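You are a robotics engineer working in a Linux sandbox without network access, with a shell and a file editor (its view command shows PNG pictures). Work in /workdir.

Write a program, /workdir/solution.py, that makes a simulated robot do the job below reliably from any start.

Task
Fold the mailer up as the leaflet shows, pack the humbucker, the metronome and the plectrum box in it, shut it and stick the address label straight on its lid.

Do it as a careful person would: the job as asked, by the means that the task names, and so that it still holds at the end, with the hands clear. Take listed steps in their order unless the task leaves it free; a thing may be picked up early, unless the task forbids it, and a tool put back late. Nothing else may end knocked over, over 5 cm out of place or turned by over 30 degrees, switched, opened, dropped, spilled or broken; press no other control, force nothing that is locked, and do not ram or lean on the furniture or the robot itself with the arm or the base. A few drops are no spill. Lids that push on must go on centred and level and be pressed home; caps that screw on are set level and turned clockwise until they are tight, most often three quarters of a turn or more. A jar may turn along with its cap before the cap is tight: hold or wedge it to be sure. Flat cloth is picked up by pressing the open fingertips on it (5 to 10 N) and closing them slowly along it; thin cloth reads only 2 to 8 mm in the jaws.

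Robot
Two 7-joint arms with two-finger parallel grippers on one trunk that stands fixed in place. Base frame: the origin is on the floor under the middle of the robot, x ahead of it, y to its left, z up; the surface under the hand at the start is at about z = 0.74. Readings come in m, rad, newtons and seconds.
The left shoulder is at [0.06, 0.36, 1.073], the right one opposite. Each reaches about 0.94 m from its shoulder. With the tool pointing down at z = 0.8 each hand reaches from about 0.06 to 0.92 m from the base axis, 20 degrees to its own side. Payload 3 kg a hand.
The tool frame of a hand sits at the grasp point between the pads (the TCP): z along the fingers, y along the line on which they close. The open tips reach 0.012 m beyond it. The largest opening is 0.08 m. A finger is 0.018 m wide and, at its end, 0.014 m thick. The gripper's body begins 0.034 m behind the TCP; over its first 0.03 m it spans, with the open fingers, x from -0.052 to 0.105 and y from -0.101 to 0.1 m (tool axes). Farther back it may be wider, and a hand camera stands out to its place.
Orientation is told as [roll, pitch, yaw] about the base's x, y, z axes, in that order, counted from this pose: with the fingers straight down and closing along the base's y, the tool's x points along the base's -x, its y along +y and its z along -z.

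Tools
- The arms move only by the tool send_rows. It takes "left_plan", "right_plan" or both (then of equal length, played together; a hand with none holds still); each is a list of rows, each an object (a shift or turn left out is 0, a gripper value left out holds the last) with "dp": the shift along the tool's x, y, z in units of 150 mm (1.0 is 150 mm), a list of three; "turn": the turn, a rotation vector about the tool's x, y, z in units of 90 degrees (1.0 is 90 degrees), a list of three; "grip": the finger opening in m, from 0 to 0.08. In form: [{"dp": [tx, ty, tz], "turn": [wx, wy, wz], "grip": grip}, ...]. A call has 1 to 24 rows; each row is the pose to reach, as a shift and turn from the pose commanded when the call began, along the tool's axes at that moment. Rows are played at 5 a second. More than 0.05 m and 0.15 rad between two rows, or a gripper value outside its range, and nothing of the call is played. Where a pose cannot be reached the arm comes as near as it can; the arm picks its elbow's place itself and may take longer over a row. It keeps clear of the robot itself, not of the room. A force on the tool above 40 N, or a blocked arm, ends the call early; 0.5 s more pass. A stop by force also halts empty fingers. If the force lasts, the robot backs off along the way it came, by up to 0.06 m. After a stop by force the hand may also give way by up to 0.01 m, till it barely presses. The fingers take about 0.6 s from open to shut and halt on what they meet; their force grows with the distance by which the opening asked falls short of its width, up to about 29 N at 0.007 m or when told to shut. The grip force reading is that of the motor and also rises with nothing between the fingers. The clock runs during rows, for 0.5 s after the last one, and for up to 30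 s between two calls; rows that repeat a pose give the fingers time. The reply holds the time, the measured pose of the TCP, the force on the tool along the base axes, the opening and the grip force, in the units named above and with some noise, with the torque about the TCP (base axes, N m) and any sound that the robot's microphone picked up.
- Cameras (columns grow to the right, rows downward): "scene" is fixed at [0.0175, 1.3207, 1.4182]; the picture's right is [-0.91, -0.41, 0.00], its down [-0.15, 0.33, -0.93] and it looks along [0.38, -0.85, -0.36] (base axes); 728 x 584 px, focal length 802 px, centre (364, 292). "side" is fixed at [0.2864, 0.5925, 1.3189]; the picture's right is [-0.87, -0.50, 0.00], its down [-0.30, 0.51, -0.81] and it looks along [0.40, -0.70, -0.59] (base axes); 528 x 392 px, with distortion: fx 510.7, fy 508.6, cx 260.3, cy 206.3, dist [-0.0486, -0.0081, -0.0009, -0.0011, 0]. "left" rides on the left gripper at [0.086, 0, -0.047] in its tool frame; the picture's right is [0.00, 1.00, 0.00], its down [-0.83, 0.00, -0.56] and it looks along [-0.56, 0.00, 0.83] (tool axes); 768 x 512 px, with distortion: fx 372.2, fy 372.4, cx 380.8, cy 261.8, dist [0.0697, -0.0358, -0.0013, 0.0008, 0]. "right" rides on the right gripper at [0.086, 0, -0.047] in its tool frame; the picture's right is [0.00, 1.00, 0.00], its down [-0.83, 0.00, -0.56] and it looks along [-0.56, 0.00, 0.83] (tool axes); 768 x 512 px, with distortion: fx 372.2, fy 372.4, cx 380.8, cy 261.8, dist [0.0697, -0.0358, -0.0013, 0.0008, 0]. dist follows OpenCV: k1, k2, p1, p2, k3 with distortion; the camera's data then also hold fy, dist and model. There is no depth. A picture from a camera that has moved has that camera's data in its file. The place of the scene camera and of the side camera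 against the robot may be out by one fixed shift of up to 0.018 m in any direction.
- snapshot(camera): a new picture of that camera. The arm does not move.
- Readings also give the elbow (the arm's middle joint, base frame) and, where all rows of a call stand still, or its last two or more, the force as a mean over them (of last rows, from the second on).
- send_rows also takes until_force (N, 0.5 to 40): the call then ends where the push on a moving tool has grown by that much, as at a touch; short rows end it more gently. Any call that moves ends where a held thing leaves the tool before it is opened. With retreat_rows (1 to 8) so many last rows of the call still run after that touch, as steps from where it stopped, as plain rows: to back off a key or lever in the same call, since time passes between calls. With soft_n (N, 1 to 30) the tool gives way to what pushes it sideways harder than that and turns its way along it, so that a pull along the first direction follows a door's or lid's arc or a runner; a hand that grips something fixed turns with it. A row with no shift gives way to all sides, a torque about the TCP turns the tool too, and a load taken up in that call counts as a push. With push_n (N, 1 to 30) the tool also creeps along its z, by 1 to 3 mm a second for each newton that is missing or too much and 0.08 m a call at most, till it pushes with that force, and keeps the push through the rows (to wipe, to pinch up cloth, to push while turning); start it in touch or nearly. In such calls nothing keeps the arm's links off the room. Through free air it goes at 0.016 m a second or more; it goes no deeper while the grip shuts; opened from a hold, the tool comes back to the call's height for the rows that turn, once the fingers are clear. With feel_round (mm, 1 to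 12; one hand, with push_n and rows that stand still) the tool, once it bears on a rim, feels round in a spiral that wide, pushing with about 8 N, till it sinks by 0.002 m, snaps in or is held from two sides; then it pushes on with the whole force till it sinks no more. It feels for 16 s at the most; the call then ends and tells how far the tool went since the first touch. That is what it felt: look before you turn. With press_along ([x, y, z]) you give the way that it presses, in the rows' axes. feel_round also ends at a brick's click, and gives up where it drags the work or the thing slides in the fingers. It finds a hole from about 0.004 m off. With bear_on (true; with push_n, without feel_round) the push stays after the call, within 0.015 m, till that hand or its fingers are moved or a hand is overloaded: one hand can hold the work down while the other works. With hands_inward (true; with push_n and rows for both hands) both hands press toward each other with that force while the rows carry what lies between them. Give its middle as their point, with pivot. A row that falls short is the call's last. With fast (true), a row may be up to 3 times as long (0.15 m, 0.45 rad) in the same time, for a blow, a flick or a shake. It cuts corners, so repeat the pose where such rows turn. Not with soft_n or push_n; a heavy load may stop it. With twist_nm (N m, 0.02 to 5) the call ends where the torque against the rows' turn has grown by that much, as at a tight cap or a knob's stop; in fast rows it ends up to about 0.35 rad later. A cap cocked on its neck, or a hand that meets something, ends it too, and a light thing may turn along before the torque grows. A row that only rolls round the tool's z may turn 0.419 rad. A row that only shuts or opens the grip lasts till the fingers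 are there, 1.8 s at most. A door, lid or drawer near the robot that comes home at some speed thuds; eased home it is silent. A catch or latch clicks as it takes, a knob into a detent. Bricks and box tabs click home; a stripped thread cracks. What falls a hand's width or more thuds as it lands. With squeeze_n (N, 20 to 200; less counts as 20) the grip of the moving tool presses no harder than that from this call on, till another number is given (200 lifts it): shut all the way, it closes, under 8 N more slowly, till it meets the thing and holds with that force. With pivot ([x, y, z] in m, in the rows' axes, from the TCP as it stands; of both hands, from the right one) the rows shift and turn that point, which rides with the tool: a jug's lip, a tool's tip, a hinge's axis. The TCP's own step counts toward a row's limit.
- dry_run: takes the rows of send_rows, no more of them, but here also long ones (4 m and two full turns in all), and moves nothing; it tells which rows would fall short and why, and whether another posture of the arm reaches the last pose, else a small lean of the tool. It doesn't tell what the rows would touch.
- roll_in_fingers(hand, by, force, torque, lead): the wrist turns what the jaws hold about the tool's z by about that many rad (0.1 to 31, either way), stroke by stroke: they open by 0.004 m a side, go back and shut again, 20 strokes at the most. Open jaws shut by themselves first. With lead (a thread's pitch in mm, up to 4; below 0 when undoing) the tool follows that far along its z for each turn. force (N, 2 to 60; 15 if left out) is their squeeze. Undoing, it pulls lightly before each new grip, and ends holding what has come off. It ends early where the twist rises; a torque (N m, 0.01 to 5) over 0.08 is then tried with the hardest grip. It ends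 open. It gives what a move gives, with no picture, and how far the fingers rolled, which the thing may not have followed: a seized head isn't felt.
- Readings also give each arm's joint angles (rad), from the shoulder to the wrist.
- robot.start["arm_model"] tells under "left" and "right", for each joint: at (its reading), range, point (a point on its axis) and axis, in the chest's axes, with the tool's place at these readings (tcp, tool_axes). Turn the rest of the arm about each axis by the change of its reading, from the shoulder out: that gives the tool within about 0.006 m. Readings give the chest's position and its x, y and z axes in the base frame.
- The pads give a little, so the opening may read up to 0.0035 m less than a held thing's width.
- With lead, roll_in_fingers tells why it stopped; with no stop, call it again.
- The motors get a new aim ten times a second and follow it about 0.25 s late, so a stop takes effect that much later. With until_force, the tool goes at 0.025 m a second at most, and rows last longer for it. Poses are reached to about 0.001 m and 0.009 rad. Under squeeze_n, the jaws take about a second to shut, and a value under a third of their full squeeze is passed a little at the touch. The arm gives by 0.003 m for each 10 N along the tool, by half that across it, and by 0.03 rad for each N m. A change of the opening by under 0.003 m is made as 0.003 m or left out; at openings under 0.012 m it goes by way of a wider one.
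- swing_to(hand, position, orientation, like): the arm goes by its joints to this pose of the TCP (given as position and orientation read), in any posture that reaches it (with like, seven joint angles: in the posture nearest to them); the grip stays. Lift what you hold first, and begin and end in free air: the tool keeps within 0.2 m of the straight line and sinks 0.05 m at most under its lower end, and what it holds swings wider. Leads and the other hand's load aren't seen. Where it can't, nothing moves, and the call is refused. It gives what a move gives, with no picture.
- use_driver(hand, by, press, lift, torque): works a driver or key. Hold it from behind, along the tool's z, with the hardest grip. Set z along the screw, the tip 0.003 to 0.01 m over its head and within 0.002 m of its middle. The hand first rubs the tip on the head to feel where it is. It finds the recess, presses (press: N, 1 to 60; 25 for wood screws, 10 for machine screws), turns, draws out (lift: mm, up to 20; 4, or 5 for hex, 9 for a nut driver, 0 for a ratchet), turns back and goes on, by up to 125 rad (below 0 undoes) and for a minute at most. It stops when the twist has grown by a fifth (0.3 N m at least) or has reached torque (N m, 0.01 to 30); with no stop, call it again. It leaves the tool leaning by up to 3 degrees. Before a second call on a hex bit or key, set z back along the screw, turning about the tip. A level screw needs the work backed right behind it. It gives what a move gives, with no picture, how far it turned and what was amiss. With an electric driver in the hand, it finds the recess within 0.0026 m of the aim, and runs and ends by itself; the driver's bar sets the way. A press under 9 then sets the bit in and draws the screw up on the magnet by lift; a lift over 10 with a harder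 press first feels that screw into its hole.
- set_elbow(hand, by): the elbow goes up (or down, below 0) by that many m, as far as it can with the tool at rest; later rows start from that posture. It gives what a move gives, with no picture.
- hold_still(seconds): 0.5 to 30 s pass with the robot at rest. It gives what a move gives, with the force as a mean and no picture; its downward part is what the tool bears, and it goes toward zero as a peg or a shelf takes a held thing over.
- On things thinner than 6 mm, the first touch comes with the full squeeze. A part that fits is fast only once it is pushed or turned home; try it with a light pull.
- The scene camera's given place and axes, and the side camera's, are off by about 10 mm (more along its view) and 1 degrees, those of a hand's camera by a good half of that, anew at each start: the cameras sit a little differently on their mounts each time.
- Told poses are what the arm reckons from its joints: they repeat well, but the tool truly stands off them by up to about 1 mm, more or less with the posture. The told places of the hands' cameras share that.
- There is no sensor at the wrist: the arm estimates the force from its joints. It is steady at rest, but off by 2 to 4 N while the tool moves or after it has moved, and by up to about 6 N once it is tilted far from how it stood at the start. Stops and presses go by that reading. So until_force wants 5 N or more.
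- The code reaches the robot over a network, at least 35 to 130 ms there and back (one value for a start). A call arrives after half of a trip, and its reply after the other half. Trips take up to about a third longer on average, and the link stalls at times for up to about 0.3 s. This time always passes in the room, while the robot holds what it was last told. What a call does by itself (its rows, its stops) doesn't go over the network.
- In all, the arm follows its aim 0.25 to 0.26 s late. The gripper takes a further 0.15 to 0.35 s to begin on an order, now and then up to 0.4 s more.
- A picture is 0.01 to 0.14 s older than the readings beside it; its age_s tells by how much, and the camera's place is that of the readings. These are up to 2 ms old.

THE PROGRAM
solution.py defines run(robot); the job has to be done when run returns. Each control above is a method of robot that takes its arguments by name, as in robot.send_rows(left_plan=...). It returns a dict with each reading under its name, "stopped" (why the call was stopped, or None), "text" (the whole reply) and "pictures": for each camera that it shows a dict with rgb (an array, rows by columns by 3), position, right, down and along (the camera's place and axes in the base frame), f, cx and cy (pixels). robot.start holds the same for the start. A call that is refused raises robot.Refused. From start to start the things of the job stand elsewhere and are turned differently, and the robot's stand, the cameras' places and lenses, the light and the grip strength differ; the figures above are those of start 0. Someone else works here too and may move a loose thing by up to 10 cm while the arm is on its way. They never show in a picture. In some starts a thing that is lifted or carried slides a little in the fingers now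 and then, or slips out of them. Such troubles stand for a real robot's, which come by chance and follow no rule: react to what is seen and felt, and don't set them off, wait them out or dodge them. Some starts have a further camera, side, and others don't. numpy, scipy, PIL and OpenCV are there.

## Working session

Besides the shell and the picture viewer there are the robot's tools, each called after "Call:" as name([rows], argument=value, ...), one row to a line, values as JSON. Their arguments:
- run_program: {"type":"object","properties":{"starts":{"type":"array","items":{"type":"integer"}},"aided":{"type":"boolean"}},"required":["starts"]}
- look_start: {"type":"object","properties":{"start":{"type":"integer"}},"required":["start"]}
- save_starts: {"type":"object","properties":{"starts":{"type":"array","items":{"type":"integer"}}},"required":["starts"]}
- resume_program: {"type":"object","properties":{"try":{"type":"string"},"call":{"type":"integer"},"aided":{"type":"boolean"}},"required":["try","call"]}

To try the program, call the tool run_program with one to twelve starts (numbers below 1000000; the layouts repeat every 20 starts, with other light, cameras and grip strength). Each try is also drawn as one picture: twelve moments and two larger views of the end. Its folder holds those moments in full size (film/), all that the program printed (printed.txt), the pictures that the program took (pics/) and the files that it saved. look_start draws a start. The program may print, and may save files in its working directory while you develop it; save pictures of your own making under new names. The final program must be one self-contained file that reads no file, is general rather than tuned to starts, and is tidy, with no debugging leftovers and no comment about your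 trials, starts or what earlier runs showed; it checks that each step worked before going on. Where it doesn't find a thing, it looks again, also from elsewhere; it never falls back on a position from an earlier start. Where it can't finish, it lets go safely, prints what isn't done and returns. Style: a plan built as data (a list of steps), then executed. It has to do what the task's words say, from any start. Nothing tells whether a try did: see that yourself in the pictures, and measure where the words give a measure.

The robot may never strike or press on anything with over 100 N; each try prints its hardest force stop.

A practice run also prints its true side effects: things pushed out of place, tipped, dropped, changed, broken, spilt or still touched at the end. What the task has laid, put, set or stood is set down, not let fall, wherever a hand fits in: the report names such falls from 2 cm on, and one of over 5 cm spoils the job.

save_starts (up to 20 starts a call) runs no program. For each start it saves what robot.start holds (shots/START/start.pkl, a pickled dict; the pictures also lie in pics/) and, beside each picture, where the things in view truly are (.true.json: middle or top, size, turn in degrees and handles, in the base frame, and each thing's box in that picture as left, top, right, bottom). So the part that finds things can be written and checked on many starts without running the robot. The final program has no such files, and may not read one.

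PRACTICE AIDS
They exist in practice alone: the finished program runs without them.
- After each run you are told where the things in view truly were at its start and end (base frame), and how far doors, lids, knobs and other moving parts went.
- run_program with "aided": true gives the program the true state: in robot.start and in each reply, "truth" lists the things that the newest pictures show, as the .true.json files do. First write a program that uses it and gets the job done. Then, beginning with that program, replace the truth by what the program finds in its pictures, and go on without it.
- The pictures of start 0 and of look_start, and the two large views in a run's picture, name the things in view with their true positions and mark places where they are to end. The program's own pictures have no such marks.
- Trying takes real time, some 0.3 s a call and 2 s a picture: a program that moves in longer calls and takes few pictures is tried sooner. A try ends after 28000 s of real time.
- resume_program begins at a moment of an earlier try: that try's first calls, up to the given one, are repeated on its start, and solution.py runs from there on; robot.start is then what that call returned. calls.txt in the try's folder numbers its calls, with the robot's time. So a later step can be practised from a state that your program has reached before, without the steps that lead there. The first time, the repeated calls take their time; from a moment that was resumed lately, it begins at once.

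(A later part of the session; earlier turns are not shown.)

```bash
cd /workdir; cat src/e_job.py src/f_bench.py
```

```text
# ---------------------------------------------------------------- the state of the job

class Room:
    """A map of how far each spot of the bench is from anything in the way."""

    CELL = 4
    SPOTS = np.insert(np.mgrid[100:1000:CELL, -700:700:CELL], 2, TABLE_Z, 0).transpose(1, 2, 0).astype(float)

    def __init__(self, blocked):
        self.blocked = blocked
        outside, inside = (cv2.distanceTransform(np.uint8(mask), cv2.DIST_L2, 5) for mask in (~blocked, blocked))
        self.distance = (outside - inside) * self.CELL

    @classmethod
    def cells(cls, points):
        return (points - cls.SPOTS[0, 0])[..., 1::-1] / cls.CELL

    @classmethod
    def under(cls, solids):
        mask = np.zeros(cls.SPOTS.shape[:2], np.uint8)
        for solid in solids:
            cv2.fillConvexPoly(mask, cv2.convexHull(np.int32(cls.cells(solid) + 0.5)), 1)
        return mask > 0

    def with_(self, solids):
        return Room(self.blocked | self.under(solids))

    def crowding(self, points, places, margin):
        """For each place of a shape, how deep its points come into the margin round what is in the way."""
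        x, y, yaw = vec(*places).T[..., None]
        spots = (points[:, 0] + 1j * points[:, 1]) * np.exp(1j * np.radians(yaw)) + x + 1j * y
        spots = np.dstack([spots.real, spots.imag, 0 * spots.real])
        return np.maximum(margin - sample(self.distance, self.cells(spots)), 0).max(1)


class Job:
    """The robot and what it knows of the bench."""

    def __init__(self, robot):
        self.arms = Arms(robot)
        self.cameras = {}
        self.place, self.angles = None, {}      # of the mailer
        self.items, self.label = {}, None       # where they were last seen
        self.edge, self.sites = None, {}
        self.room = self.bulky = None           # all that is in the way, and the bulky part of it
        self.latched, self.packed, self.labelled = set(), set(), False

    def box(self, side=1):
        return Frame(*self.place, side)

    def view(self, hand):
        picture = self.arms.call("snapshot", camera=hand)["pictures"][hand]
        if hand not in self.cameras:
            self.cameras[hand] = Camera(picture)
        return View(self.cameras[hand], picture, self.arms.opening(hand))

    def views_from(self, poses):
        self.arms.both({hand: [pose] for hand, pose in poses.items()}, step=45)
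        for hand in poses:
            self.arms.straighten(hand)
        self.arms.wait(0.5)
        return [self.view(hand) for hand in poses]

    def look(self, *changed):
        """Find the mailer from both ends: as expected, with other angles at the creases changed, or moved."""
        views = []
        for ahead, height in ((0, 230), (-70, 300), (60, 340)):
            ends = [Frame(*self.place[:2], -90, side) for side in (-1, 1)]
            views += self.views_from({end.hand: station(end, ahead, height) for end in ends})
            fits = [fit_mailer(views, self.place, self.angles)]
            if fits[0][2] < 0.8:
                for place in (self.place, find_mailer(views, self.place, (126, 126, 36), self.angles)):
                    fits.append(fit_mailer(views, place, find_angles(views, place, self.angles, changed)))
            place, angles, share = max(fits, key=lambda fit: fit[2])
            if share > 0.7:
                self.place, self.angles = place, angles
                return
        raise Trouble("the mailer does not look as it should")

    def back_off(self):
        """Let go gently and take both hands up and away."""
        arms = self.arms
        for hand in HANDS:
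            arms.sync(hand)
            pose, opening = arms.aim[hand], arms.opening(hand) + 14
            back = pose._replace(p=pose.p - 60 * pose.R[:, 2])
            arms.go(hand, raised(pose, 3)._replace(grip=opening))
            arms.go(hand, raised(back, 10), raised(back, max(1020 - back.p[2], 10)), step=15)
        for side in (-1, 1):
            home = robot_frame(side)
            arms.swing(home.hand, home.at((240, 450, 290), -90, grip=80))


def station(end, ahead=0, height=230):
    """Where a hand waits and looks, beside its end of the mailer."""
    pose = end.at((200, ahead, height), 0, grip=80)
    pose.p[0] = max(pose.p[0], 400)
    return pose


# ---------------------------------------------------------------- making room and laying out the blank

# Views of the bench: fingertips, bearing of the camera, lean and its bearing, in the robot's frame.
SURVEY = [((200, 430, 330), -90, 18, 90), ((170, 450, 190), -50, 0, 0),
          ((170, 520, 260), 0, 0, 0), ((190, 560, 290), 70, 0, 0)]
SECOND_SURVEY = [((330, 560, 330), -90, 10, 90), ((130, 600, 300), -60, 0, 0),
                 ((300, 450, 290), 0, 20, 180), ((260, 640, 290), 40, 0, 0)]
OVERHANG = 75                   # the floor's middle lies this far in from the edge while the lid is levered up
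MIDDLE = vec(0, 36, 0)          # the blank turns about this point
BLANK = fringe(folded({}), 1, count=90)

# For each stage: where the mailer best stands, and the oblongs round it that it and the hands sweep
# at the height of the items and at the height of the bulky things.
Site = namedtuple("Site", "x y low high")
END_LOW = [(-352, 105, -62, 10), (-292, 105, 10, 55), (-300, -100, 55, 110), (-312, -115, 110, 146), (-186, -125, 146, 183)]
END_HIGH = [(-365, 212, -110, 60), (-230, 200, -165, -110), (-312, -100, 60, 148), (-240, -125, 148, 225)]
SITES = {
    "front": Site(None, 40, [(-212, 212, -105, 105), (-130, 205, 105, 270)], [(-298, 212, -105, 105), (-130, 233, 105, 280)]),
    "left": Site(510, 10, END_LOW + [(105, 212, -62, 62)], END_HIGH),
    "right": Site(510, 120, *([(-u1, -u0, v0, v1) for u0, u1, v0, v1 in areas] for areas in (END_LOW, END_HIGH))),
    "packing": Site(510, 60, [(-105, 105, -55, 55)], [(-260, 200, -110, 130)]),
}


def patches(areas):
    return [prism(oblong(*area), 0, 0) for area in areas]


def carpet(length, width):
    """Points all over an oblong."""
    return np.insert(np.mgrid[-0.5:0.5:7j, -0.5:0.5:7j].reshape(2, -1).T * (length, width), 2, 0, 1)


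def item_at(name, place, margin=0):
    return placed(block(ITEMS[name].length + 2 * margin, ITEMS[name].width + 2 * margin, 0, 0), *place)


def survey(job):
    """Look round, set the cameras right by the blank, and find everything."""
    views = []
    for poses in (SURVEY, SECOND_SURVEY):
        for pose in poses:
            views += job.views_from({robot_frame(side).hand: robot_frame(side).at(*pose, grip=80) for side in (-1, 1)})
        place = find_mailer(views[:2] + views[-4:-2], (520, -30, 0), (240, 250, 180), {})
        job.place, share = calibrate(views, [job.cameras[hand] for hand in HANDS], place)
        job.items = {name: find_item(views[::2], name, (560, 200), (320, 260)) for name in ITEMS}
        job.label = find_feeder(views[1::2], (520, -360, -90), (260, 200, 90))
        if share > 0.5 and job.label is not None and all(place is not None for place in job.items.values()):
            break
    else:
        raise Trouble("not everything of the job is in sight")
    job.edge = find_edge(views)
    map_bench(job, views)


def map_bench(job, views):
    """Note what is in the way, and choose the sites."""
    clear, seen = (sum(view.read(colour, Room.SPOTS) for view in views) for colour in ("table", "seen"))
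    loose = Room.under(mailer_at(job.place, {}) + [item_at(name, place, 16) for name, place in job.items.items()])
    free = morph(loose, cv2.MORPH_DILATE, 5)
    free |= (clear > 0.55 * seen + 0.1) | (Room.SPOTS[..., 0] < job.edge + 12)
    taken = ~free | Room.under([placed(FEEDER, *job.label)])
    job.room = Room(morph(taken, cv2.MORPH_CLOSE, 15))
    job.bulky = Room(morph(morph(taken, cv2.MORPH_CLOSE, 3), cv2.MORPH_OPEN, 9))
    for name, site in SITES.items():
        best = vec(site.x or job.edge + OVERHANG, site.y, -90)
        places = grid(best, (55 if site.x else 0, 70, 0), (5, 5, 1))
        places = places[places[:, 0] > job.edge + 68]
        low, high = (fringe(patches(areas), 1, count=140) for areas in (site.low, site.high))
        cost = 2 * job.room.crowding(low, places, 5) + 6 * job.bulky.crowding(high, places, 10)
        job.sites[name] = places[np.argmin(cost + np.linalg.norm(places - best, axis=1))]


def find_feeder(views, centre, reach):
    """The place of the label that the feeder holds out."""
    return find_label(views, centre, reach, FEEDER_TOP, [("dark", vec((-30, 50, 75), (0, 70, 75), (30, 50, 75)))])


def routes(job, goal):
    """Ways of the blank to goal, the least crowded first: it is shifted, turned and shifted again."""
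    start, end = (vec(*placed(MIDDLE, *place)[:2], place[2]) for place in (job.place, goal))
    angle = wrap(end[2] - start[2])
    ways = []
    for angle in [angle] + [angle - math.copysign(360, angle)] * int(abs(angle) > 130):
        for via in [start, end, *grid((max(job.edge + 180, 480), 0, 0), (60, 100, 0), (20, 20, 1))]:
            stops = vec(start, (*via[:2], start[2]), (*via[:2], start[2] + angle), (*end[:2], start[2] + angle))
            lengths = np.linalg.norm(np.diff(stops, axis=0) * (1, 1, 3), axis=1)
            way = np.vstack([np.linspace(a, b, math.ceil(length / 14) + 1)[1:] for a, b, length in zip(stops, stops[1:], lengths)])
            way = vec(*[(*placed(-MIDDLE, *place)[:2], place[2]) for place in way])
            cramped = max(430 - via[0], job.edge + 130 - via[0], 0) * abs(angle) / 4
            ways.append((np.sum(job.room.crowding(BLANK, way, 25) ** 2) + lengths.sum() + cramped, way))
    return [way for _, way in sorted(ways, key=lambda way: way[0])]


def cage(place, corner, headings, z, gap):
    """Poses with the shut fingertips in two opposite corners between an ear and a side wall.

    The signs in corner tell which of them the right hand takes.
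    """
    poses = {}
    for side, hand in zip((-1, 1), HANDS):
        c, s = np.abs(unit(side * headings[hand] - 90 - place[2]))
        tip = side * vec(*corner) * (142.2 + 14 * c + 9 * s + gap, 52.8 + 9 * c + 14 * s + gap)
        x, y, _ = Frame(*place).point(*tip, 0)
        poses[hand] = robot_frame(side).at((-side * y, x, z), headings[hand] - 90, grip=0)
    return poses


def cage_reach(job, way, corner, heading, margin):
    """For each hand, how many places of the way it can follow with that heading."""
    poses = [cage(place, corner, dict.fromkeys(HANDS, heading), 0, 6) for place in way]
    left, right = (vec(*[pose[hand].p[:2] for pose in poses]) for hand in HANDS)
    counts = {}
    for side, hand, tips in zip((-1, 1), HANDS, (left, right)):
        x, y = (tips * (1, side) - SHOULDER[:2]).T
        fits = (left - right)[:, 1] > 50
        inset = tips[:, 0] - job.edge       # a tip that has left the table must not run into its edge
        fits &= (np.minimum.accumulate(inset) > -6) | (inset < -19) | (np.diff(inset, prepend=inset[0]) <= 0)
        fits &= (np.hypot(x, y) > 295) & (x > 170) & (np.degrees(np.arctan2(y, x)) - heading < 106)
        fits &= job.bulky.crowding(HAND, np.insert(tips, 2, 180 + side * heading, 1), margin) == 0
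        counts[hand] = np.append(fits, False).argmin()
    return counts


def next_leg(job, goal):
    """The hold that takes the blank farthest on its way, and that part of the way."""
    ways, legs = routes(job, goal)[:10], []
    for margin, way in itertools.product((4, -2, -8), ways):
        way = [job.place, *way]
        for corner in ((1, -1), (1, 1), (-1, 1), (-1, -1)):
            reach = {heading: cage_reach(job, way, corner, heading, margin) for heading in (0, 90, -90, 45, -45)}
            count = min(max(counts[hand] for counts in reach.values()) for hand in HANDS)
            headings = {hand: next(heading for heading in reach if reach[heading][hand] >= count) for hand in HANDS}
            legs.append((corner, headings, way[:count]))
        if any(len(leg[2]) >= min(4, len(way)) for leg in legs):
            break
    return max(legs, key=lambda leg: len(leg[2]))


def lay_out_blank(job):
    """Move the flat blank between two fingertips until it lies square at the table's edge."""
    arms = job.arms

    def move(*stages, **options):
        poses = [cage(place, corner, headings, z, gap) for place, z, gap in stages]
        arms.both({hand: [pose[hand] for pose in poses] for hand in HANDS}, **options)

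    job.look()
    goal = job.sites["front"]
    for _ in range(8):
        if blank_is_laid_out(job):
            return
        corner, headings, way = next_leg(job, goal)
        if len(way) < 2:
            raise Trouble("there is no room for the hands at the blank")
        move((way[0], 90, 6), (way[0], 10, 6), (way[0], 3.5, 6), step=45)
        move((way[0], 1.3, 6), step=0.8)
        move(*[(place, 1.3, 0.8) for place in way], step=12)
        job.place = way[-1]
        move((job.place, 1.5, 5), (job.place, 90, 5))
        job.look()
        if np.allclose(way[-1][:2], goal[:2]):
            lag = way[-1] - job.place
            goal = job.sites["front"] + np.clip((*lag[:2], wrap(lag[2])), -4, 4)


def blank_is_laid_out(job):
    x, y, yaw = job.place - job.sites["front"]
    return abs(x) < 3.5 and abs(y) < 8 and abs(wrap(yaw)) < 2.2


def over(place, z, shift=0, grip=None):
    """The left hand over an item, to close across it, with the fingertips at z."""
    return Frame(*place).at((0, 0, z), 180, x=-shift, grip=grip)


def hand_room(job):
    """What the left hand's body has to keep clear of while it handles the items."""
    return job.bulky.with_([placed(solid, *job.sites["packing"]) for solid in patches([(-135, 135, 35, 100), (-100, 100, -55, 55)])])


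def grasps(place):
    """The item's place, named with each turn that the wrist can take it in."""
    x, y, yaw = place
    return vec(*[(x, y, angle) for angle in (yaw % 180 - 180, yaw % 180) if -150 < angle < 82] or [(x, y, yaw % 180)])


def grasp(room, place):
    places = grasps(place)
    return places[np.argmin(room.crowding(HAND, places + (0, 0, 180), 15) + np.abs(places[:, 2] + 30) / 50)]


def sight(job, name):
    """Find an item from straight above. Where it is no longer there, look round for it."""
    room, left = hand_room(job) if job.latched else job.bulky, robot_frame(-1)
    for _ in range(3):
        place = grasp(room, job.items[name])
        x, y, _ = place
        stances = [over(place, 170, grip=80), left.at((max(y, 150), min(x, 700), 300), -40, grip=80),
                   left.at((220, 520, 330), -90, grip=80), left.at((300, 520, 300), 20, grip=80)]
        for stance, reach in zip(stances, (130, 130, 320, 320)):
            found = find_item(job.views_from({"left": stance}), name, (x, y), (reach, reach))
            if found is not None:
                break
        else:
            break
        job.items[name] = grasp(room, found)
        if stance is stances[0] and np.hypot(*(found - place)[:2]) < 40:
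            return
    if found is None:
        raise Trouble(f"the {name} is not in sight")


def pick(job, name, shift):
    """Take an item by its long sides, shift from its middle towards the camera, and lift it a little."""
    arms, width = job.arms, ITEMS[name].width
    for _ in range(4):
        arms.go("left", raised(arms.aim["left"], max(TABLE_Z + 180 - arms.aim["left"].p[2], 0)), step=45)
        sight(job, name)
        place = job.items[name]
        arms.go("left", over(place, 80, shift, width + 22), over(place, 36, shift), step=45)
        if not arms.go("left", over(place, 9, shift), step=6, until_force=8):
            arms.grip("left", 0)
            arms.go("left", over(place, 36, shift))
            if holds(job, name):
                return
            arms.go("left", over(place, 10, shift))
        arms.grip("left", max(arms.opening("left"), width) + 14)
    raise Trouble(f"the {name} could not be picked up")


def holds(job, name):
    return abs(job.arms.opening("left") - ITEMS[name].width + 1) < 5


def hindrance(job, name, places):
    """How far an item at each of these places would be in the way, or hard to get at later."""
    item, sites = ITEMS[name], job.sites
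    needed = [placed(solid, *sites[site]) for site in SITES for solid in patches(SITES[site].low)]
    needed += [solid for stop in routes(job, sites["front"])[0][::2] for solid in mailer_at(stop, {})]
    needed.append(np.vstack([placed(block(424, 110, 0, 0), *sites[site]) for site in ("front", "left")]))
    return (Room(Room.under(needed)).crowding(carpet(item.length, item.width), places, 12)
            + hand_room(job).crowding(HAND, places + (0, 0, 180), 8))


def parking(job, name):
    """The best place for an item to wait."""
    item, place = ITEMS[name], job.items[name]
    places = grid((570, 290, -30), (260, 130, 95), (10, 10, 22.5))
    places = places[(places[:, 0] > job.edge + 60) & (np.hypot(*(places[:, :2] - (60, 360)).T) > 320)]
    others = [item_at(other, job.items[other]) for other in ITEMS if other != name] + mailer_at(job.place, {})
    cost = hindrance(job, name, places) + job.room.with_(others).crowding(carpet(item.length, item.width), places, 10)
    cost += Room(Room.under(others)).crowding(carpet(20, item.width + 50), places, 6)
    fingers = [placed(block(20, ITEMS[other].width + 50, 0, 0), *job.items[other]) for other in ITEMS if other != name]
    cost += Room(Room.under(fingers)).crowding(carpet(item.length, item.width), places, 6)
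    return places[np.argmin(40 * cost + np.linalg.norm((places - place)[:, :2], axis=1) + np.maximum(places[:, 0] - 740, 0) * 2)]


def in_the_way(job, name):
    return hindrance(job, name, grasps(job.items[name])).min()


def room_is_made(job):
    return all(in_the_way(job, name) < 16 for name in ITEMS)


def make_room(job):
    """Move the items that lie where the blank or the hands will go."""
    arms = job.arms
    for name in sorted(ITEMS, key=lambda name: -job.items[name][0]):
        if in_the_way(job, name) > 6:
            pick(job, name, 0)
            goal = parking(job, name)
            arms.go("left", over(goal, 36), over(goal, 16))
            if holds(job, name):
                arms.go("left", over(goal, 8.5), step=3, until_force=8)
                job.items[name] = goal
            arms.grip("left", ITEMS[name].width + 16)
            arms.go("left", over(goal, 60))
            sight(job, name)
```

```bash
cd /workdir; cat src/g_fold.py src/h_pack.py
```

```text
# ---------------------------------------------------------------- front and back walls
# Card springs back to about 0.6 of its fold, so each crease is folded well past square and held there.

def bear(arms, hand, above, force, height, drag=(0, 0, 0)):
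    """Keep pressing the mailer down; above gives the hand's pose at a height over its touch."""
    low = above(-5)._replace(p=above(-5).p + drag)
    arms.go(hand, above(height), above(4))
    arms.go(hand, above(0), low, step=3)
    arms.go(hand, low, low, low, push_n=force, bear_on=True, press_along=(-low.R[2]).tolist())


def unbear(arms, hand, above, height):
    arms.go(hand, above(20))
    arms.wait(0.5)
    arms.sync(hand)
    arms.go(hand, above(height))


def on_floor(box):
    return lambda z: box.at((-52, -4, CARD + z), -90, 22, 90, x=-9, grip=78)


def beside_lid(box, point):
    return box.at(point, -80, 55, 10, y=-40, grip=80)


def under_lid(box, angle, u=64):
    """One finger under the lid while lid and back wall stand at that angle."""
    return beside_lid(box, (u, *((51.5, HINGE) + 170 * unit(angle) + 13 * unit(angle - 90))))


def raise_back_wall(job):
    """Tip the blank over the table's edge, get a finger under the lid, and lift it."""
    arms, box = job.arms, job.box()
    arm_length = 96 - (box.point(-50, 0, 0)[0] - job.edge)

    def lever(z):
        return box.at((-50, -96, CARD + z), -90, x=-9, grip=30)

    arms.both({"left": [lever(60), lever(4)], "right": [beside_lid(box, (140, 140, 170)), beside_lid(box, (108, 218, 130))]})
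    arms.go("left", lever(-arm_length * math.tan(math.radians(15)) - 1.5), step=2)
    arms.go("right", beside_lid(box, (108, 218, 34)), beside_lid(box, (62, 218, 34)), under_lid(box, 17))
    arms.go("left", lever(0), lever(3), lever(50))
    bear(arms, "left", on_floor(box), 28, 55, (-2, 0, 0))
    arms.go("right", *[under_lid(box, a) for a in (28, 37, 46, 54, 63, 72, 50, 35, 22)],
            under_lid(box, 22, 104), beside_lid(box, (150, 180, 170)))
    unbear(arms, "left", on_floor(box), 120)
    job.angles["back wall"] = 25


def behind_front_wall(box, angle, gap=0):
    """The fingertip that pushes the front wall to that angle: first under its edge, then on its face."""
    along_wall, normal = unit(angle), unit(angle - 90)
    out, z = HINGE * normal + (53 * along_wall + 14 * unit(242) if angle < 62 else 39 * along_wall)
    return at_front(box, (30, -51.5 - out - gap, HINGE + z))


def at_front(box, point):
    return box.at(point, 90, 28, -90, x=9, y=-47, grip=80)


def fold_front_wall(job):
    arms, box = job.arms, job.box()
    way_in = [at_front(box, point) for point in ((160, -90, 130), (85, -100, 90), (35, -118, 40))]
    way_in[0].p[0] = max(way_in[0].p[0], 380)
    bear(arms, "left", on_floor(box), 28, 120)
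    arms.swing("right", way_in[0], "lean back")
    arms.go("right", *way_in[1:], behind_front_wall(box, -4, 14),
            *[behind_front_wall(box, a) for a in np.linspace(-4, 143, 16)])
    arms.wait(10)
    arms.go("right", *[behind_front_wall(box, a) for a in (124, 105, 87, 68)], behind_front_wall(box, 68, 25), *way_in[::-1])
    arms.swing("right", station(box))
    unbear(arms, "left", on_floor(box), 120)
    job.angles.update({"front wall": 80, "floor": job.angles["back wall"]})     # the lid's weight rocks it back


def fold_back_wall(job):
    arms, box = job.arms, job.box()
    start = np.clip(job.angles["back wall"] - 14, 17, 76)

    def on_side_wall(z):
        return box.at((-183, 0, CARD + z), 180, 10, 180, x=9, grip=68)

    bear(arms, "left", on_side_wall, 28, 70)
    arms.go("right", beside_lid(box, (130, 180, 170)), under_lid(box, start, 104),
            *[under_lid(box, a) for a in np.linspace(start, 152, 16)])
    arms.wait(25)
    arms.go("right", *[under_lid(box, a) for a in np.linspace(143, 78, 8)], under_lid(box, 78, 104), station(box))
    unbear(arms, "left", on_side_wall, 90)
    job.angles.update({"back wall": 82, "lid": 9})
    job.angles.pop("floor", 0)


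# ---------------------------------------------------------------- ears and side walls

def on_front_wall(end, wall=90, grip=None, back=0, down=0):
    """The other hand pinching the front wall, which stands at that angle."""
    pose = end.at((-63, -51.5, 32.4 - down), 180, 22, 180, grip=grip, back=back)
    return swivel(pose, end.point(0, -51.5, HINGE), end.axes[:, 0], 90 - wall)


def pinch(arms, end, wall):
    """Come down in front of the lid's reach, take the front wall and stand it upright."""
    wall = min(wall, 88)
    above = [on_front_wall(end, wall, 46, back) for back in (90, 12)]
    above = [pose._replace(p=pose.p - 10 * end.axes[:, 1]) for pose in above]
    arms.swing(end.other, above[0], "lean out")
    arms.go(end.other, above[1], on_front_wall(end, wall, 30, 2))
    arms.grip(end.other, 0)
    if not 1.2 < arms.opening(end.other) < 5:
        raise Trouble("the front wall is not in the fingers")
    arms.go(end.other, on_front_wall(end))


def unpinch(arms, end, wall):
    arms.go(end.other, on_front_wall(end))
    arms.grip(end.other, 30)
    arms.go(end.other, on_front_wall(end, wall), on_front_wall(end, wall, back=90))
    arms.swing(end.other, station(end.seen_from(-end.side)))


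def slide(job, side, site):
    """Slide the pinched mailer to a site; the free hand goes along above it."""
    start, job.place = job.box(side), job.sites[site]
    end = job.box(side)
    job.arms.both({end.other: [on_front_wall(start, down=-1), on_front_wall(end, down=-1), on_front_wall(end)],
                   end.hand: [job.arms.aim[end.hand], station(end)]}, step=15)
    return end


def fold_front_ear(arms, end):
    def behind(angle, gap=0, z=27):
        normal = unit(angle - 90)
        point = (95, -51.5) + 31 * unit(angle) + normal * (HINGE + gap + np.abs(normal) @ (7, 9))
        return end.at((*point, z), -90, y=47, grip=80)

    arms.go(end.hand, behind(0, 8, 90), behind(0, 8), *map(behind, np.linspace(0, 148, 10)))
    arms.wait(3)
    arms.go(end.hand, behind(124), behind(99), behind(75), behind(75, 6, 90))


# By the ear's angle: the camera's bearing, the lean along u and against v, the opening, and the
# fingertip's place along the ear, up the wall and off the ear.
BACK_EAR = [(0, 0, 36, 0, 80, 40, 26, 14), (30, -15, 36, 6, 80, 38, 26, 12), (55, -45, 30, 19, 60, 37, 28, 10),
            (75, -75, 24, 22, 25, 36, 29, 8), (100, -90, 24, 20, 10, 36, 29, 8), (150, -90, 24, 21, 10, 36, 29, 10)]


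def fold_back_ear(arms, end, wall):
    up, inward, outward = vec(0, *unit(wall)), vec(0, *unit(wall + 90)), vec(1, 0, 0)

    def behind(angle, shift=(0, 0, 0), back=0):
        camera, lean_u, lean_v, grip, out, height, off = blend(BACK_EAR, angle)
        c, s = unit(angle)
        point = (95, 51.5, HINGE) + (outward * c + inward * s) * out + up * height + (outward * s - inward * c) * off
        return end.at(point + shift, camera, math.hypot(lean_u, lean_v), bearing((lean_u, -lean_v)),
                      y=grip / 2 + 7, grip=grip, back=back)

    arms.swing(end.hand, behind(0, (35, 0, 90)))
    arms.go(end.hand, behind(0, (35, 10, 0)), behind(0, (0, 10, 0)),
            *map(behind, (15, 30, 45, 63, 82, 100, 115, 130, 145)))
    arms.wait(6)
    arms.go(end.hand, behind(100), behind(85), behind(85, (15, 0, 0)), behind(85, (15, 0, 0), 70))
    arms.swing(end.hand, end.at((200, -20, 130), -90, 10, grip=0))


# The way of the fingertip that rolls a side wall over: u, z, the hand's lean and its opening.
ROLL = [(209, 16, 26, 0), (198, 27, 32, 0), (182, 41, 39, 0), (165, 56, 45, 0), (147, 69, 48, 10),
        (130, 77, 50, 45), (116, 76, 50, 60), (100, 74, 50, 55), (84, 74, 47, 48), (71, 74, 45, 42),
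        (62, 60, 25, 42), (63, 45, 10, 38), (70, 30, 0, 30), (80, 22, 0, 20)]
TUCK_IN = [(72, 22), (68, 15), (76, 16), (80, 18), (84, 20), (88, 22), (91, 23)]


def rolling(end, u, z, lean, grip):
    return end.at((u, np.interp(lean, (5, 25), (-20, -28)), z), -90, lean, y=grip / 2, grip=grip)


def astride(end, palm, grip, lean=0, out=0):
    """A finger on each side of the double wall, with the palm at that height."""
    pose = end.at((99.7 - max(grip, 9.7) / 2 + out, -20, palm - 46), -90, grip=grip)
    return swivel(pose, end.point(95, 0, 35), end.axes[:, 1], -end.side * lean)


def roll_side_wall(arms, end, first):
    """Tip the mailer to get a finger under the side wall, and roll that up, over and down."""
    heel, angle = (212, 6) if first else (100, 9)
    tipped = swivel(on_front_wall(end, 85), end.point(-heel, 0, 0), end.axes[:, 1], -end.side * angle)
    path = [rolling(end, *row) for row in ROLL]
    outside = rolling(end, ROLL[0][0] + 25, *ROLL[0][1:])
    arms.both({end.other: [tipped], end.hand: [raised(outside, 80)]})
    arms.go(end.hand, outside)
    arms.both({end.other: [tipped, on_front_wall(end), on_front_wall(end, down=5)], end.hand: path[:2]}, step=8)
    for pose in path[2:]:
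        arms.go(end.hand, pose, step=12)


def press_home(arms, end, *presses):
    """Press the double wall with the palm until its tab clicks into the floor."""
    clicks = arms.clicks
    for press in presses:
        if arms.clicks == clicks:
            arms.go(end.hand, *[astride(end, *press)] * 3, step=3)


def square_up(arms, end):
    """Stand the back wall upright, keep it so by clamping its ear, and stand the front wall upright."""
    far = end.seen_from(-end.side)
    arms.go(end.hand, astride(end, 63, 16), astride(end, 56, 16), step=3)
    unpinch(arms, end, 80)
    arms.go(end.other, beside_lid(far, (150, 150, 190)), under_lid(far, 62, 110), under_lid(far, 62, 40), under_lid(far, 76, 40))
    arms.go(end.other, under_lid(far, 100, 40), step=10)
    arms.go(end.hand, *[astride(end, 56, 0)] * 2, step=3)
    arms.go(end.hand, *[astride(end, 52, 0, 2)] * 2, step=3)
    arms.go(end.other, under_lid(far, 76, 40), under_lid(far, 76, 110), station(far))
    pinch(arms, end, 82)
    arms.go(end.other, on_front_wall(end, 92), on_front_wall(end, 92, down=2))


def fold_end(job, side):
    """Fold in both ears of one end and roll its side wall over them until the tab clicks."""
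    arms, first = job.arms, not job.latched
    pinch(arms, job.box(side), job.angles["front wall"])
    end = slide(job, side, job.box(side).hand)
    arms.go(end.other, on_front_wall(end, down=5))
    fold_front_ear(arms, end)
    fold_back_ear(arms, end, min(job.angles["back wall"], 87))
    roll_side_wall(arms, end, first)
    clicks = arms.clicks
    if first:
        square_up(arms, end)
    else:
        arms.go(end.hand, *[rolling(end, u, z, 0, 105 - u) for u, z in TUCK_IN], step=3)
        arms.go(end.hand, astride(end, 69, 11), astride(end, 55, 11), step=3)
    if arms.clicks == clicks:
        press_home(arms, end, (51, 12), (51, 0), (50, 12))
    if arms.clicks > clicks:
        job.latched.add(side)
    arms.go(end.hand, astride(end, 60, 12), astride(end, 60, 30, out=8), astride(end, 150, 30, out=8))
    arms.swing(end.hand, station(end))
    if not first:
        end = slide(job, side, "packing")
    unpinch(arms, end, 87)
    job.angles.update({f"{end.hand} {name}": 90 for name in ("front ear", "back ear", "outer wall", "wall top", "inner wall")})
    job.angles.update({"front wall": 88, "back wall": 87})


# ---------------------------------------------------------------- packing

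def in_box(box, u, v, z, grip=None):
    return box.at((u, v, z), -90, grip=grip)


def look_in(job):
    """Note which items lie in the box, and where."""
    box = job.box()
    views = job.views_from({"left": in_box(box, 0, -50, 170, 80)})
    for name in ITEMS:
        place = find_item(views, name, job.place[:2], (30, 70))
        if place is not None and abs(box.local((*place[:2], 0))[0]) < 75:
            job.items[name] = place
            job.packed.add(name)


def spread(arms, box):
    """Push the items on both sides outward, to make room for the fingers between them."""
    arms.go("left", in_box(box, 0, -30, 90, 0), in_box(box, 0, -3, 40), in_box(box, 0, -3, 13))
    arms.go("left", *[in_box(box, 0, -3, 13, grip) for grip in (12, 22, 30, 35, 39, 39, 33)])
    arms.go("left", in_box(box, 0, -3, 40), in_box(box, 0, -30, 90))


def pack(job, name, u):
    arms, box = job.arms, job.box()
    if not u:
        spread(arms, box)
    arms.go("left", in_box(box, -260, -30, 220), step=45)
    pick(job, name, 8.5)
    v = box.local(arms.aim["left"].p)[1]
    arms.go("left", raised(arms.aim["left"], 40), in_box(box, -260, v, 79), in_box(box, -260, -30, 79),
            in_box(box, u, -30, 79), in_box(box, u, -5, 72), in_box(box, u, -5, 30), step=40)
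    arms.go("left", in_box(box, u, -5, 12.2), step=4, until_force=8)
    arms.grip("left", arms.opening("left") + 6)
    arms.go("left", in_box(box, u, -5, 30), in_box(box, u, -30, 79))
    look_in(job)


# ---------------------------------------------------------------- wings, tuck flap and lid

def on_tuck_flap(end, v, grip=None, back=0, down=0):
    return end.at((4, v, 172 - down), 180, 28, 180, grip=grip, back=back)


def behind_wing(end, angle, gap=0, out=33, height=57):
    stance = (-68, 62, -24)
    normal = vec(*unit(90 - angle), 0)
    x, y, z = end.at((0, 0, 0), *stance).R.T @ end.axes @ (normal * (end.side, 1, 1))
    finger = 9 * abs(x) + 14 * abs(y) + max(18 * z, 0)
    point = vec(*((87, 51.5) + out * unit(-angle)), TOP - HINGE + height)
    return end.at(point + normal * (HINGE + gap + finger), *stance, grip=0)


def fold_wing(job, side):
    """One hand holds the lid by its tuck flap and presses the box down; the other folds the wing."""
    arms, end = job.arms, job.box(side)
    low = on_tuck_flap(end, 51.5, down=4)
    arms.go(end.hand, station(end), step=45)
    arms.swing(end.other, on_tuck_flap(end, 43, 50, 70), "lean out")
    arms.go(end.other, on_tuck_flap(end, 45))
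    arms.go(end.other, *[on_tuck_flap(end, 51.5, 0)] * 5)
    arms.go(end.other, low, step=2)
    arms.go(end.other, *[low] * 8, push_n=24, bear_on=True, press_along=(-low.R[2]).tolist())
    arms.swing(end.hand, end.at((170, 60, 170), -68, 62, -24, grip=0), "lean out")
    arms.go(end.hand, behind_wing(end, 0, 12, 45, 90), behind_wing(end, 0, 12),
            *[behind_wing(end, a) for a in np.linspace(7, 152, 16)])
    arms.wait(6)
    arms.go(end.hand, *[behind_wing(end, a) for a in (134, 116, 98, 80)], behind_wing(end, 80, 20),
            behind_wing(end, 80, 40, height=110))
    arms.swing(end.hand, station(end))
    arms.go(end.other, *[on_tuck_flap(end, 51.5, 30, down=-12)] * 3)
    arms.sync(end.other)
    arms.go(end.other, on_tuck_flap(end, 49, 40, 70))
    arms.swing(end.other, station(end.seen_from(-side)))
    job.angles[end.hand + " lid wing"] = 84


def on_lid(lid, length, out=0):
    """The point (v, z) that far along the lid and off its middle plane, the lid shut by that angle."""
    return (51.5, TOP - 1.3) + length * unit(90 + lid) + out * unit(lid)


def on_tuck(lid, tuck, length, out=0):
    return on_lid(lid, 99.7) + length * unit(90 + lid + tuck) + out * unit(lid + tuck)


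def fork(box, point, lean, grip, finger=0, u=0):
    """Closing across the lid. Finger 1 aims the pad of the rear finger, -1 that of the front one."""
    return box.at((u, *point), 0, lean, -90, y=-finger * grip / 2, grip=grip)


def ridge(box, lid, tuck, on_flap, on_top, gap):
    """One fingertip on the tuck flap and the other on the lid."""
    front, rear = on_tuck(lid, tuck, on_flap, HINGE), on_lid(lid, on_top, HINGE + gap)
    return fork(box, front, bearing(rear - front), np.linalg.norm(rear - front), -1)


def fold_tuck_flap(arms, box):
    """Turn the flap forward in a pinch, then press its edge down."""
    def on_edge(tuck, up):
        return fork(box, on_tuck(1, tuck, 46) + (0, HINGE + up + 14 * max(0, math.tan(math.radians(tuck - 90)))), 0, 0)

    arms.go("right", fork(box, (0, 260), 0, 50, u=190), fork(box, (42, 240), 0, 50), fork(box, (45, 158), 0, 50), step=45)
    arms.go("right", *[fork(box, (51, 158), 0, 0)] * 5)
    arms.go("right", *[fork(box, on_tuck(min(a / 2, 9), a, 2) - (0, 2.5), a + min(a / 2, 9), 0) for a in np.linspace(0, 51, 8)])
    arms.wait(2)
    arms.go("right", *[fork(box, on_tuck(lid, a, 2) - (0, 1), a + lid, 0) for a, lid in ((38, 6), (26, 2.5))])
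    arms.go("right", *[fork(box, on_tuck(2, 28, 4), 30, 30)] * 3, fork(box, on_tuck(2, 28, 62), 30, 30))
    arms.go("right", on_edge(27, 15), on_edge(27, 15))
    arms.go("right", on_edge(27, -4), step=4)
    for angles in (np.linspace(27, 50, 7), np.linspace(50, 100, 7)):
        arms.go("right", *[on_edge(a, -np.interp(a, (27, 90), (5, 1))) for a in angles[1:]])
    arms.go("right", on_edge(80, 0), on_edge(60, 0), on_edge(50, 10), fork(box, (66, 200), 0, 80, 1))


# Tucking in: the angles of lid and flap, the fingertips' places on flap and lid, and the rear one's gap.
TUCKING = [(52, 56, 29, 86, 0), (52, 80, 29, 76, 3), (53, 100, 29, 68, 4), (55, 118, 29, 64, 4),
           (60, 118, 29, 64, 4), (66, 117, 29, 64, 4), (70, 115, 28, 66, 3), (73, 110, 25, 68, 0),
           (77, 100, 20, 70, 0), (80, 85, 15, 72, 0)]


def shut_lid(job):
    arms, box = job.arms, job.box()

    def on_wall(z):
        return box.at((-95.5 - 0.7 * max(z - 4, 0), 0, TOP + z), 0, 76, 180, x=-9, grip=68)

    arms.go("left", box.at((-260, 0, 230), 0), step=45)
    arms.swing("left", box.at((-230, 0, 200), 0, 76, 180, grip=68), "lean out")
    bear(arms, "left", on_wall, 22, 50)
    fold_tuck_flap(arms, box)
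    arms.go("right", fork(box, (66, 146), 0, 80, 1))
    arms.go("right", *[fork(box, on_lid(a, 88, HINGE), -a / 2, 80, 1) for a in np.linspace(0, 52, 7)])
    arms.go("right", *[fork(box, on_lid(52, 88, HINGE), -26, 42, 1)] * 3)
    for row in TUCKING:
        arms.go("right", ridge(box, *row), step=6)
    for lid, length, lean in ((82, 73, 6), (88, 76, 0), (91, 80, 0)):
        arms.go("right", fork(box, on_lid(lid, length, HINGE), lean, 60, 1), step=5)
    arms.wait(5)
    arms.go("right", fork(box, (-28, 70), 0, 60, 1), fork(box, (-28, 130), 0, 60, 1), step=10)
    unbear(arms, "left", on_wall, 60)
    arms.go("left", box.at((-230, 0, 200), 0, 76, 180))
    arms.swing("left", station(job.box(-1)))
    job.angles.update({"back wall": 90, "lid": 90, "tuck flap": 90, "left lid wing": 90, "right lid wing": 90})
```

```bash
cd /workdir; cat src/i_label.py src/j_plan.py src/x_dev.py; cat pr.sh tr.sh; cat dev/pv.py
```

```text
# ---------------------------------------------------------------- the label

GRIPPED = (-31, -30)            # the place on the label's free edge where the fingers take it
STICK_AT = (17, 0)              # where the leaflet shows the label on the lid


def under_label(frame, edge, pitch, grip=0, back=0):
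    """The lower pad under the label's free edge, at edge (v, z), with the pads pitched down by that angle."""
    pose = frame.at((GRIPPED[0], *edge), 0, 90 - pitch, -90, y=grip / 2, back=back - 12, grip=grip)
    return swivel(pose, frame.point(GRIPPED[0], *edge), pose.R[:, 1], 25)


def sight_label(job):
    for reach, height in ((10, 230), (130, 330)):
        x, y, yaw = job.label
        above = robot_frame(1).at((min(-y, 380), max(x + 40, 430), height), -90, grip=80)
        place = find_feeder(job.views_from({"right": above}), job.label, (reach, reach, 30))
        if place is not None:
            job.label = place
            return Frame(*place)
    raise Trouble("the label is not in sight")


def peel_label(job):
    """Bend the label's free edge up with one pad, pinch it, and roll the label off the feeder."""
    arms, feeder, pitch = job.arms, sight_label(job), 72

    def bent(angle, grip, gap=0, back=0):
        return under_label(feeder, (-10 - gap, FEEDER_TOP - 0.5) + 20 * unit(180 - angle), pitch, grip, back)

    arms.swing("right", bent(-20, 80, 5, 50), "lean out")
    arms.go("right", bent(-20, 80, 5))
    arms.go("right", *[bent(angle, 80) for angle in np.linspace(0, pitch, 10)], step=4)
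    arms.go("right", *[bent(pitch, grip) for grip in (*range(75, 10, -5), 0, 0, 0, 0)])
    held = bent(pitch, 0)
    rolled = [swivel(held, feeder.point(-13, 0, FEEDER_TOP), feeder.axes[:, 1], angle) for angle in range(2, 24, 2)]
    arms.go("right", *rolled, raised(rolled[-1], 10), raised(held, 30), step=2.5)
    arms.go("right", raised(held, 70))


def label_in_hand(job, spot):
    """Where the label lies that the right hand holds with its far edge on the lid."""
    views = job.views_from({"left": job.box(-1).at((120, 60, 190), 0, grip=80)})
    solid = block(*LABEL, -0.1, 0.1) @ turn((1, 0, 0), -28).T + (0, 1.5, TOP + 14)
    place, share = fit(views, lambda place: [placed(solid, *place)], (spot.x, spot.y, spot.yaw), (10, 10, 15),
                       "white", "not white", (20, 12, 6, 4, 3))
    if share < 0.35:
        raise Trouble("the label is not in the fingers")
    return place


def lay_label(job):
    """The right hand holds the label on the lid, the left presses its far part on, the right lets go."""
    arms, box = job.arms, job.box()
    target = spot = Frame(*box.point(*STICK_AT, 0)[:2], box.yaw)

    def holding(height, grip=0, back=0):
        return under_label(spot, (-24.8 - back, TOP + height), 35, grip)

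    def pressing(u, v, height):
        return target.at((u, v, TOP + 5 + height), 110, 35, 110, grip=0)

    arms.swing("right", under_label(spot, (-30, TOP + 130), 72))
    arms.go("right", holding(100), holding(50))
    arms.go("right", holding(28), step=5)
    x, y, yaw = label_in_hand(job, spot) - (spot.x, spot.y, spot.yaw)
    if abs(yaw) > 3 or math.hypot(x, y) > 6:
        arms.go("right", holding(50))
        spot = Frame(*(target.origin - spin(-yaw) @ (x, y, 0))[:2], target.yaw - yaw)
        arms.go("right", holding(50))
    arms.go("right", holding(21), step=3)
    arms.swing("left", pressing(-70, 100, 90), "lean out")
    arms.go("left", pressing(-20, 22, 30), pressing(-20, 22, 8))
    arms.go("left", pressing(-20, 22, -3), step=2)
    arms.go("right", *[holding(21.5, 8)] * 3)
    arms.go("right", holding(21.5, 8, 30), step=3)
    arms.go("right", holding(21.5, 8, 50), holding(90, 8, 60), under_label(spot, (-60, TOP + 160), 72, 8))
    arms.go("left", pressing(-20, 22, 30), pressing(-70, 100, 90))
    for side in (-1, 1):
        arms.swing(job.box(side).hand, station(job.box(side)))


def find_label_on_lid(job):
    views = job.views_from({"right": in_box(job.box(), 17, 20, 210, 80)})
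    return find_label(views, job.place, (60, 30, 45), TOP)


def press_label(job):
    """Dab the whole label down with the shut fingertips, and see that it lies straight."""
    arms, place = job.arms, find_label_on_lid(job)
    if place is None:
        raise Trouble("the label is not on the lid")
    label = Frame(*place)
    arms.go("right", in_box(label, 0, 20, TOP + 60, 0))
    for v in (20, 0, -20):
        for u in (0, -26, 26):
            arms.go("right", in_box(label, u, v, TOP + 12), in_box(label, u, v, TOP + 2))
            arms.go("right", in_box(label, u, v, TOP - 5), step=2, until_force=9)
            arms.go("right", in_box(label, u, v, TOP + 12))
    place = find_label_on_lid(job)
    job.labelled = place is not None and abs(wrap(place[2] - job.place[2], 180)) < 5
    arms.go("right", station(job.box()))


def stick_label(job):
    peel_label(job)
    lay_label(job)


# ---------------------------------------------------------------- the plan

# What the step is for, how it is done, the creases that it changes, and how to tell that it worked.
Step = namedtuple("Step", "aim action arguments creases done")


def stands(crease, angle):
    return lambda job: job.angles.get(crease, 0) >= angle


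PLAN = [
    Step("find the things", survey, (), None, lambda job: bool(job.sites)),
    Step("make room", make_room, (), None, room_is_made),
    Step("lay out the blank", lay_out_blank, (), None, blank_is_laid_out),
    Step("raise the back wall", raise_back_wall, (), ["back wall"], stands("back wall", 22)),
    Step("fold the front wall", fold_front_wall, (), ["floor", "front wall"], stands("front wall", 68)),
    Step("fold the back wall", fold_back_wall, (), ["back wall"], stands("back wall", 70)),
    Step("fold and lock the left end", fold_end, (-1,), [], lambda job: -1 in job.latched),
    Step("fold and lock the right end", fold_end, (1,), [], lambda job: 1 in job.latched),
    Step("pack the metronome", pack, ("metronome", -41), None, lambda job: "metronome" in job.packed),
    Step("pack the plectrum box", pack, ("plectrum box", 41), None, lambda job: "plectrum box" in job.packed),
    Step("pack the humbucker", pack, ("humbucker", 0), None, lambda job: "humbucker" in job.packed),
    Step("fold the lid's left wing", fold_wing, (-1,), ["left lid wing"], stands("left lid wing", 70)),
    Step("fold the lid's right wing", fold_wing, (1,), ["right lid wing"], stands("right lid wing", 70)),
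    Step("shut the lid", shut_lid, (), ["lid", "tuck flap"], stands("lid", 84)),
    Step("lay the label on the lid", stick_label, (), None, lambda job: find_label_on_lid(job) is not None),
    Step("press the label on straight", press_label, (), None, lambda job: job.labelled),
]


def carry_out(job, step):
    """Try a step up to three times. Tells whether it worked."""
    for _ in range(3):
        try:
            step.action(job, *step.arguments)
        except Trouble as trouble:
            print(f"Trouble while trying to {step.aim}: {trouble}")
            job.back_off()
        if step.creases is not None:
            job.look(*step.creases)
        if step.done(job):
            return True
    return False


def run(robot):
    job, steps = Job(robot), list(PLAN)
    try:
        while steps and carry_out(job, steps[0]):
            del steps[0]
    except Trouble as trouble:
        print("Giving up:", trouble)
    print("Not done: " + ", ".join(step.aim for step in steps) if steps else "The mailer is packed, shut and labelled.")

# ================= development hooks
import pickle, time, os, traceback
np.set_printoptions(precision=1, suppress=True, linewidth=200)
RESUME = None   # (folder, step)
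LAST = 99
TRUTH = {}; CALLS = [0]; LOG = []
_call = Arms.call
def call(self, control, **a):
    CALLS[0] += 1
    reply = _call(self, control, **a)
    for t in reply.get("truth") or []: TRUTH[t["name"]] = t
    note = reply["stopped"] or ""
    if "click" in reply["text"] or "thud" in reply["text"]: note += " " + re.search(r"heard.*", reply["text"]).group(0)
    if "out of reach" in reply["text"]: note += " " + reply["text"][:300].replace("\n", " / ")
    who = "/".join(f.name for f in traceback.extract_stack()[:-1] if f.name not in ("_run_module_as_main", "_run_code", "both", "go", "run", "carry_out", "<module>", "<lambda>"))[-60:]
    if note and "as much as" not in note: print(f"   [{CALLS[0]}] {who}: {note}")
    r = self.reading
    with open("trace.txt", "a") as f:
        f.write(f"{CALLS[0]} {control} {who} t={r['time']} " + " ".join(f"{h[0].upper()} p{vec(*r[h+'_position'])*1000} F{vec(*r[h+'_ft_force'])} w{r[h+'_gripper_width']*1000:.1f} q{np.round(r[h+'_joint angles'],2).tolist()}" for h in HANDS) + f" {note}\n")
    return reply
Arms.call = call
def tp(name):
    t = TRUTH.get(name); return None if t is None else vec(t["centre"][0]*1000, t["centre"][1]*1000, t.get("yaw", 0))
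short = lambda k: "".join(w[0] for w in k.split())
def report(job):
    if job.place is None: return
    m = tp("mailer"); s = f"   mailer {job.place}" + (f" err {job.place - m}" if m is not None else "")
    s += " " + " ".join(f"{short(k)}{v:.0f}/{TRUTH.get('mailer ' + k, {}).get('now', float('nan')):.0f}" for k, v in job.angles.items())
    print(s + " | " + " ".join(f"{short(k[7:])}/{t['now']:.0f}" for k, t in TRUTH.items() if k[:7] == "mailer " and k[7:] not in job.angles and t.get("now", 0) > 3))
def report_items(job):
    print("   " + " ".join(f"{k[:4]} {p} true {tp(k)}" for k, p in [*job.items.items(), ("address label", job.label)]))
_fit_mailer = fit_mailer
def fit_mailer(*a):
    out = _fit_mailer(*a); print(f"   share {out[2]:.2f}") if out[2] < .86 else 0; return out
_carry_out = carry_out
def carry_out(job, step):
    i = next(i for i, s in enumerate(PLAN) if s is step)
    if RESUME and i < RESUME[1] or i > LAST: return i <= LAST
    if RESUME and i == RESUME[1]:
        state, CALLS[0] = pickle.load(open(f"/workdir/runs/{RESUME[0]}/state{i}.pkl", "rb"))
        for k, v in state.items():
            if k == "cameras": v = {h: Camera.__new__(Camera) for h in v}; [v[h].__dict__.update(state[k][h]) for h in v]
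            if k in ("room", "bulky") and v is not None: v = Room(v)
            setattr(job, k, v)
    state = {k: v for k, v in job.__dict__.items() if k != "arms"}
    state.update(cameras={h: c.__dict__ for h, c in job.cameras.items()}, room=job.room and job.room.blocked, bulky=job.bulky and job.bulky.blocked)
    pickle.dump((state, CALLS[0]), open(f"state{i}.pkl", "wb"))
    print(f"== {i} {step.aim} (call {CALLS[0]}, t {job.arms.reading['time']:.0f})")
    try:
        return _carry_out(job, step)
    finally:
        report(job)
        if step.action in (survey, make_room, pack, stick_label, press_label): report_items(job)
        if step.action is survey: print("   edge", job.edge, job.sites, [c.error for c in job.cameras.values()])
_run = run
def run(robot):
    if RESUME:
        model = pickle.load(open("/workdir/shots/1/start.pkl", "rb"))["arm_model"]
        fresh = robot.hold_still(seconds=0.5); robot.start.update(fresh, arm_model=model)
    try: _run(robot)
    except Exception: print(traceback.format_exc())
    print(" " * 3000)
#!/bin/bash
# pr.sh NNN [width]: printouts of a run
for d in runs/$1_*; do echo "#### $d"; grep -v '^ *$' $d/printed.txt | sed "s| (the readings are from after the stop); the commanded pose is now the measured one||" | cut -c1-${2:-220}; done
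#!/bin/bash
# tr.sh run from to [q]: trace lines
sed -n "$2,$3p" runs/$1/trace.txt | grep -v 'snapshot' | sed 's/  */ /g; s/\[ /[/g; s/send_rows //; s/ (the readings.*//; s/stopped in/STOP/' | if [ -z "$4" ]; then sed 's/ q\[[^]]*\]//g'; else cat; fi | cut -c1-260
"""offline perception helpers"""
import sys,glob,json,time,re,os
sys.path.insert(0,'/workdir/dev')
from camutil import load
exec(''.join(open(f'/workdir/src/{n}.py').read() for n in('a_geometry','b_arms','c_model','d_eyes')))
np.set_printoptions(precision=2,suppress=True,linewidth=200)
def truth(n):
    T={}
    for f in glob.glob(f'/workdir/shots/{n%20}/pics/*.true.json'):
        d=json.load(open(f)); d=d if isinstance(d,list) else d['things']
        for t in d: T[t['name']]=t
    return {k:vec(t['centre'][0]*1000,t['centre'][1]*1000,t.get('yaw',0)) for k,t in T.items() if 'centre' in t}
def views_of(run,opening=80):
    cams={h:Camera(load(f'{run}/pics/000_{h}.png')) for h in HANDS}
    V={os.path.basename(f)[:-4]:View(cams[h],load(f),opening) for h in HANDS for f in sorted(glob.glob(f'{run}/pics/*_{h}.png'))}
    return cams,V
def overlay(view,solids,inside=None,outside='table',im=None):
    im=view.picture['rgb'][...,::-1].copy() if im is None else im
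    im[view.colours['seen']==0]//=2
    for p in view.project(along(np.vstack(solids),view.outline(solids))): cv2.circle(im,tuple(np.int32(p*16)),12,(0,255,255),-1,cv2.LINE_AA,4)
    if inside:
        for p in view.edges(solids,inside,outside,3)[1]: cv2.circle(im,tuple(np.int32(p*16)),12,(0,0,255),-1,cv2.LINE_AA,4)
    return im
def sheet(ims,cols,scale):
    ims=[cv2.resize(i,None,fx=scale,fy=scale,interpolation=cv2.INTER_AREA) for i in ims]; ims+=[ims[0]*0]*(-len(ims)%cols)
    cv2.imwrite('/workdir/v/a.png',np.vstack([np.hstack(ims[i:i+cols]) for i in range(0,len(ims),cols)]))
def card_probe(angles):
    s=folded(angles); return [("card",fringe(s,-10)),("not card",fringe(s,10))]
def calibrated(run,n):
    cams,V=views_of(run); flat=folded({})
    def shape(p):
        cams['left'].error,cams['right'].error=p[3:9],p[9:]
        return [placed(s,*p[:3]) for s in flat]
    v,q=fit(list(V.values()),shape,np.append(truth(n)['mailer']+(3,-3,1),np.zeros(12)),(20,20,10)+MOUNT_SLACK*2,'card',reaches=(24,16,10,6,4,3))
    return cams,{k:View(w.camera,w.picture,80) for k,w in V.items()}
import pickle
def state_views(run,step,names,opening=80):
    st,_=pickle.load(open(f'/workdir/runs/{run}/state{step}.pkl','rb')); cams={}
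    for h in HANDS: cams[h]=Camera.__new__(Camera); cams[h].__dict__.update(st['cameras'][h])
    return st,[View(cams[n.split('_')[1]],load(f'/workdir/runs/{run}/pics/{n}.png'),opening) for n in names]
```

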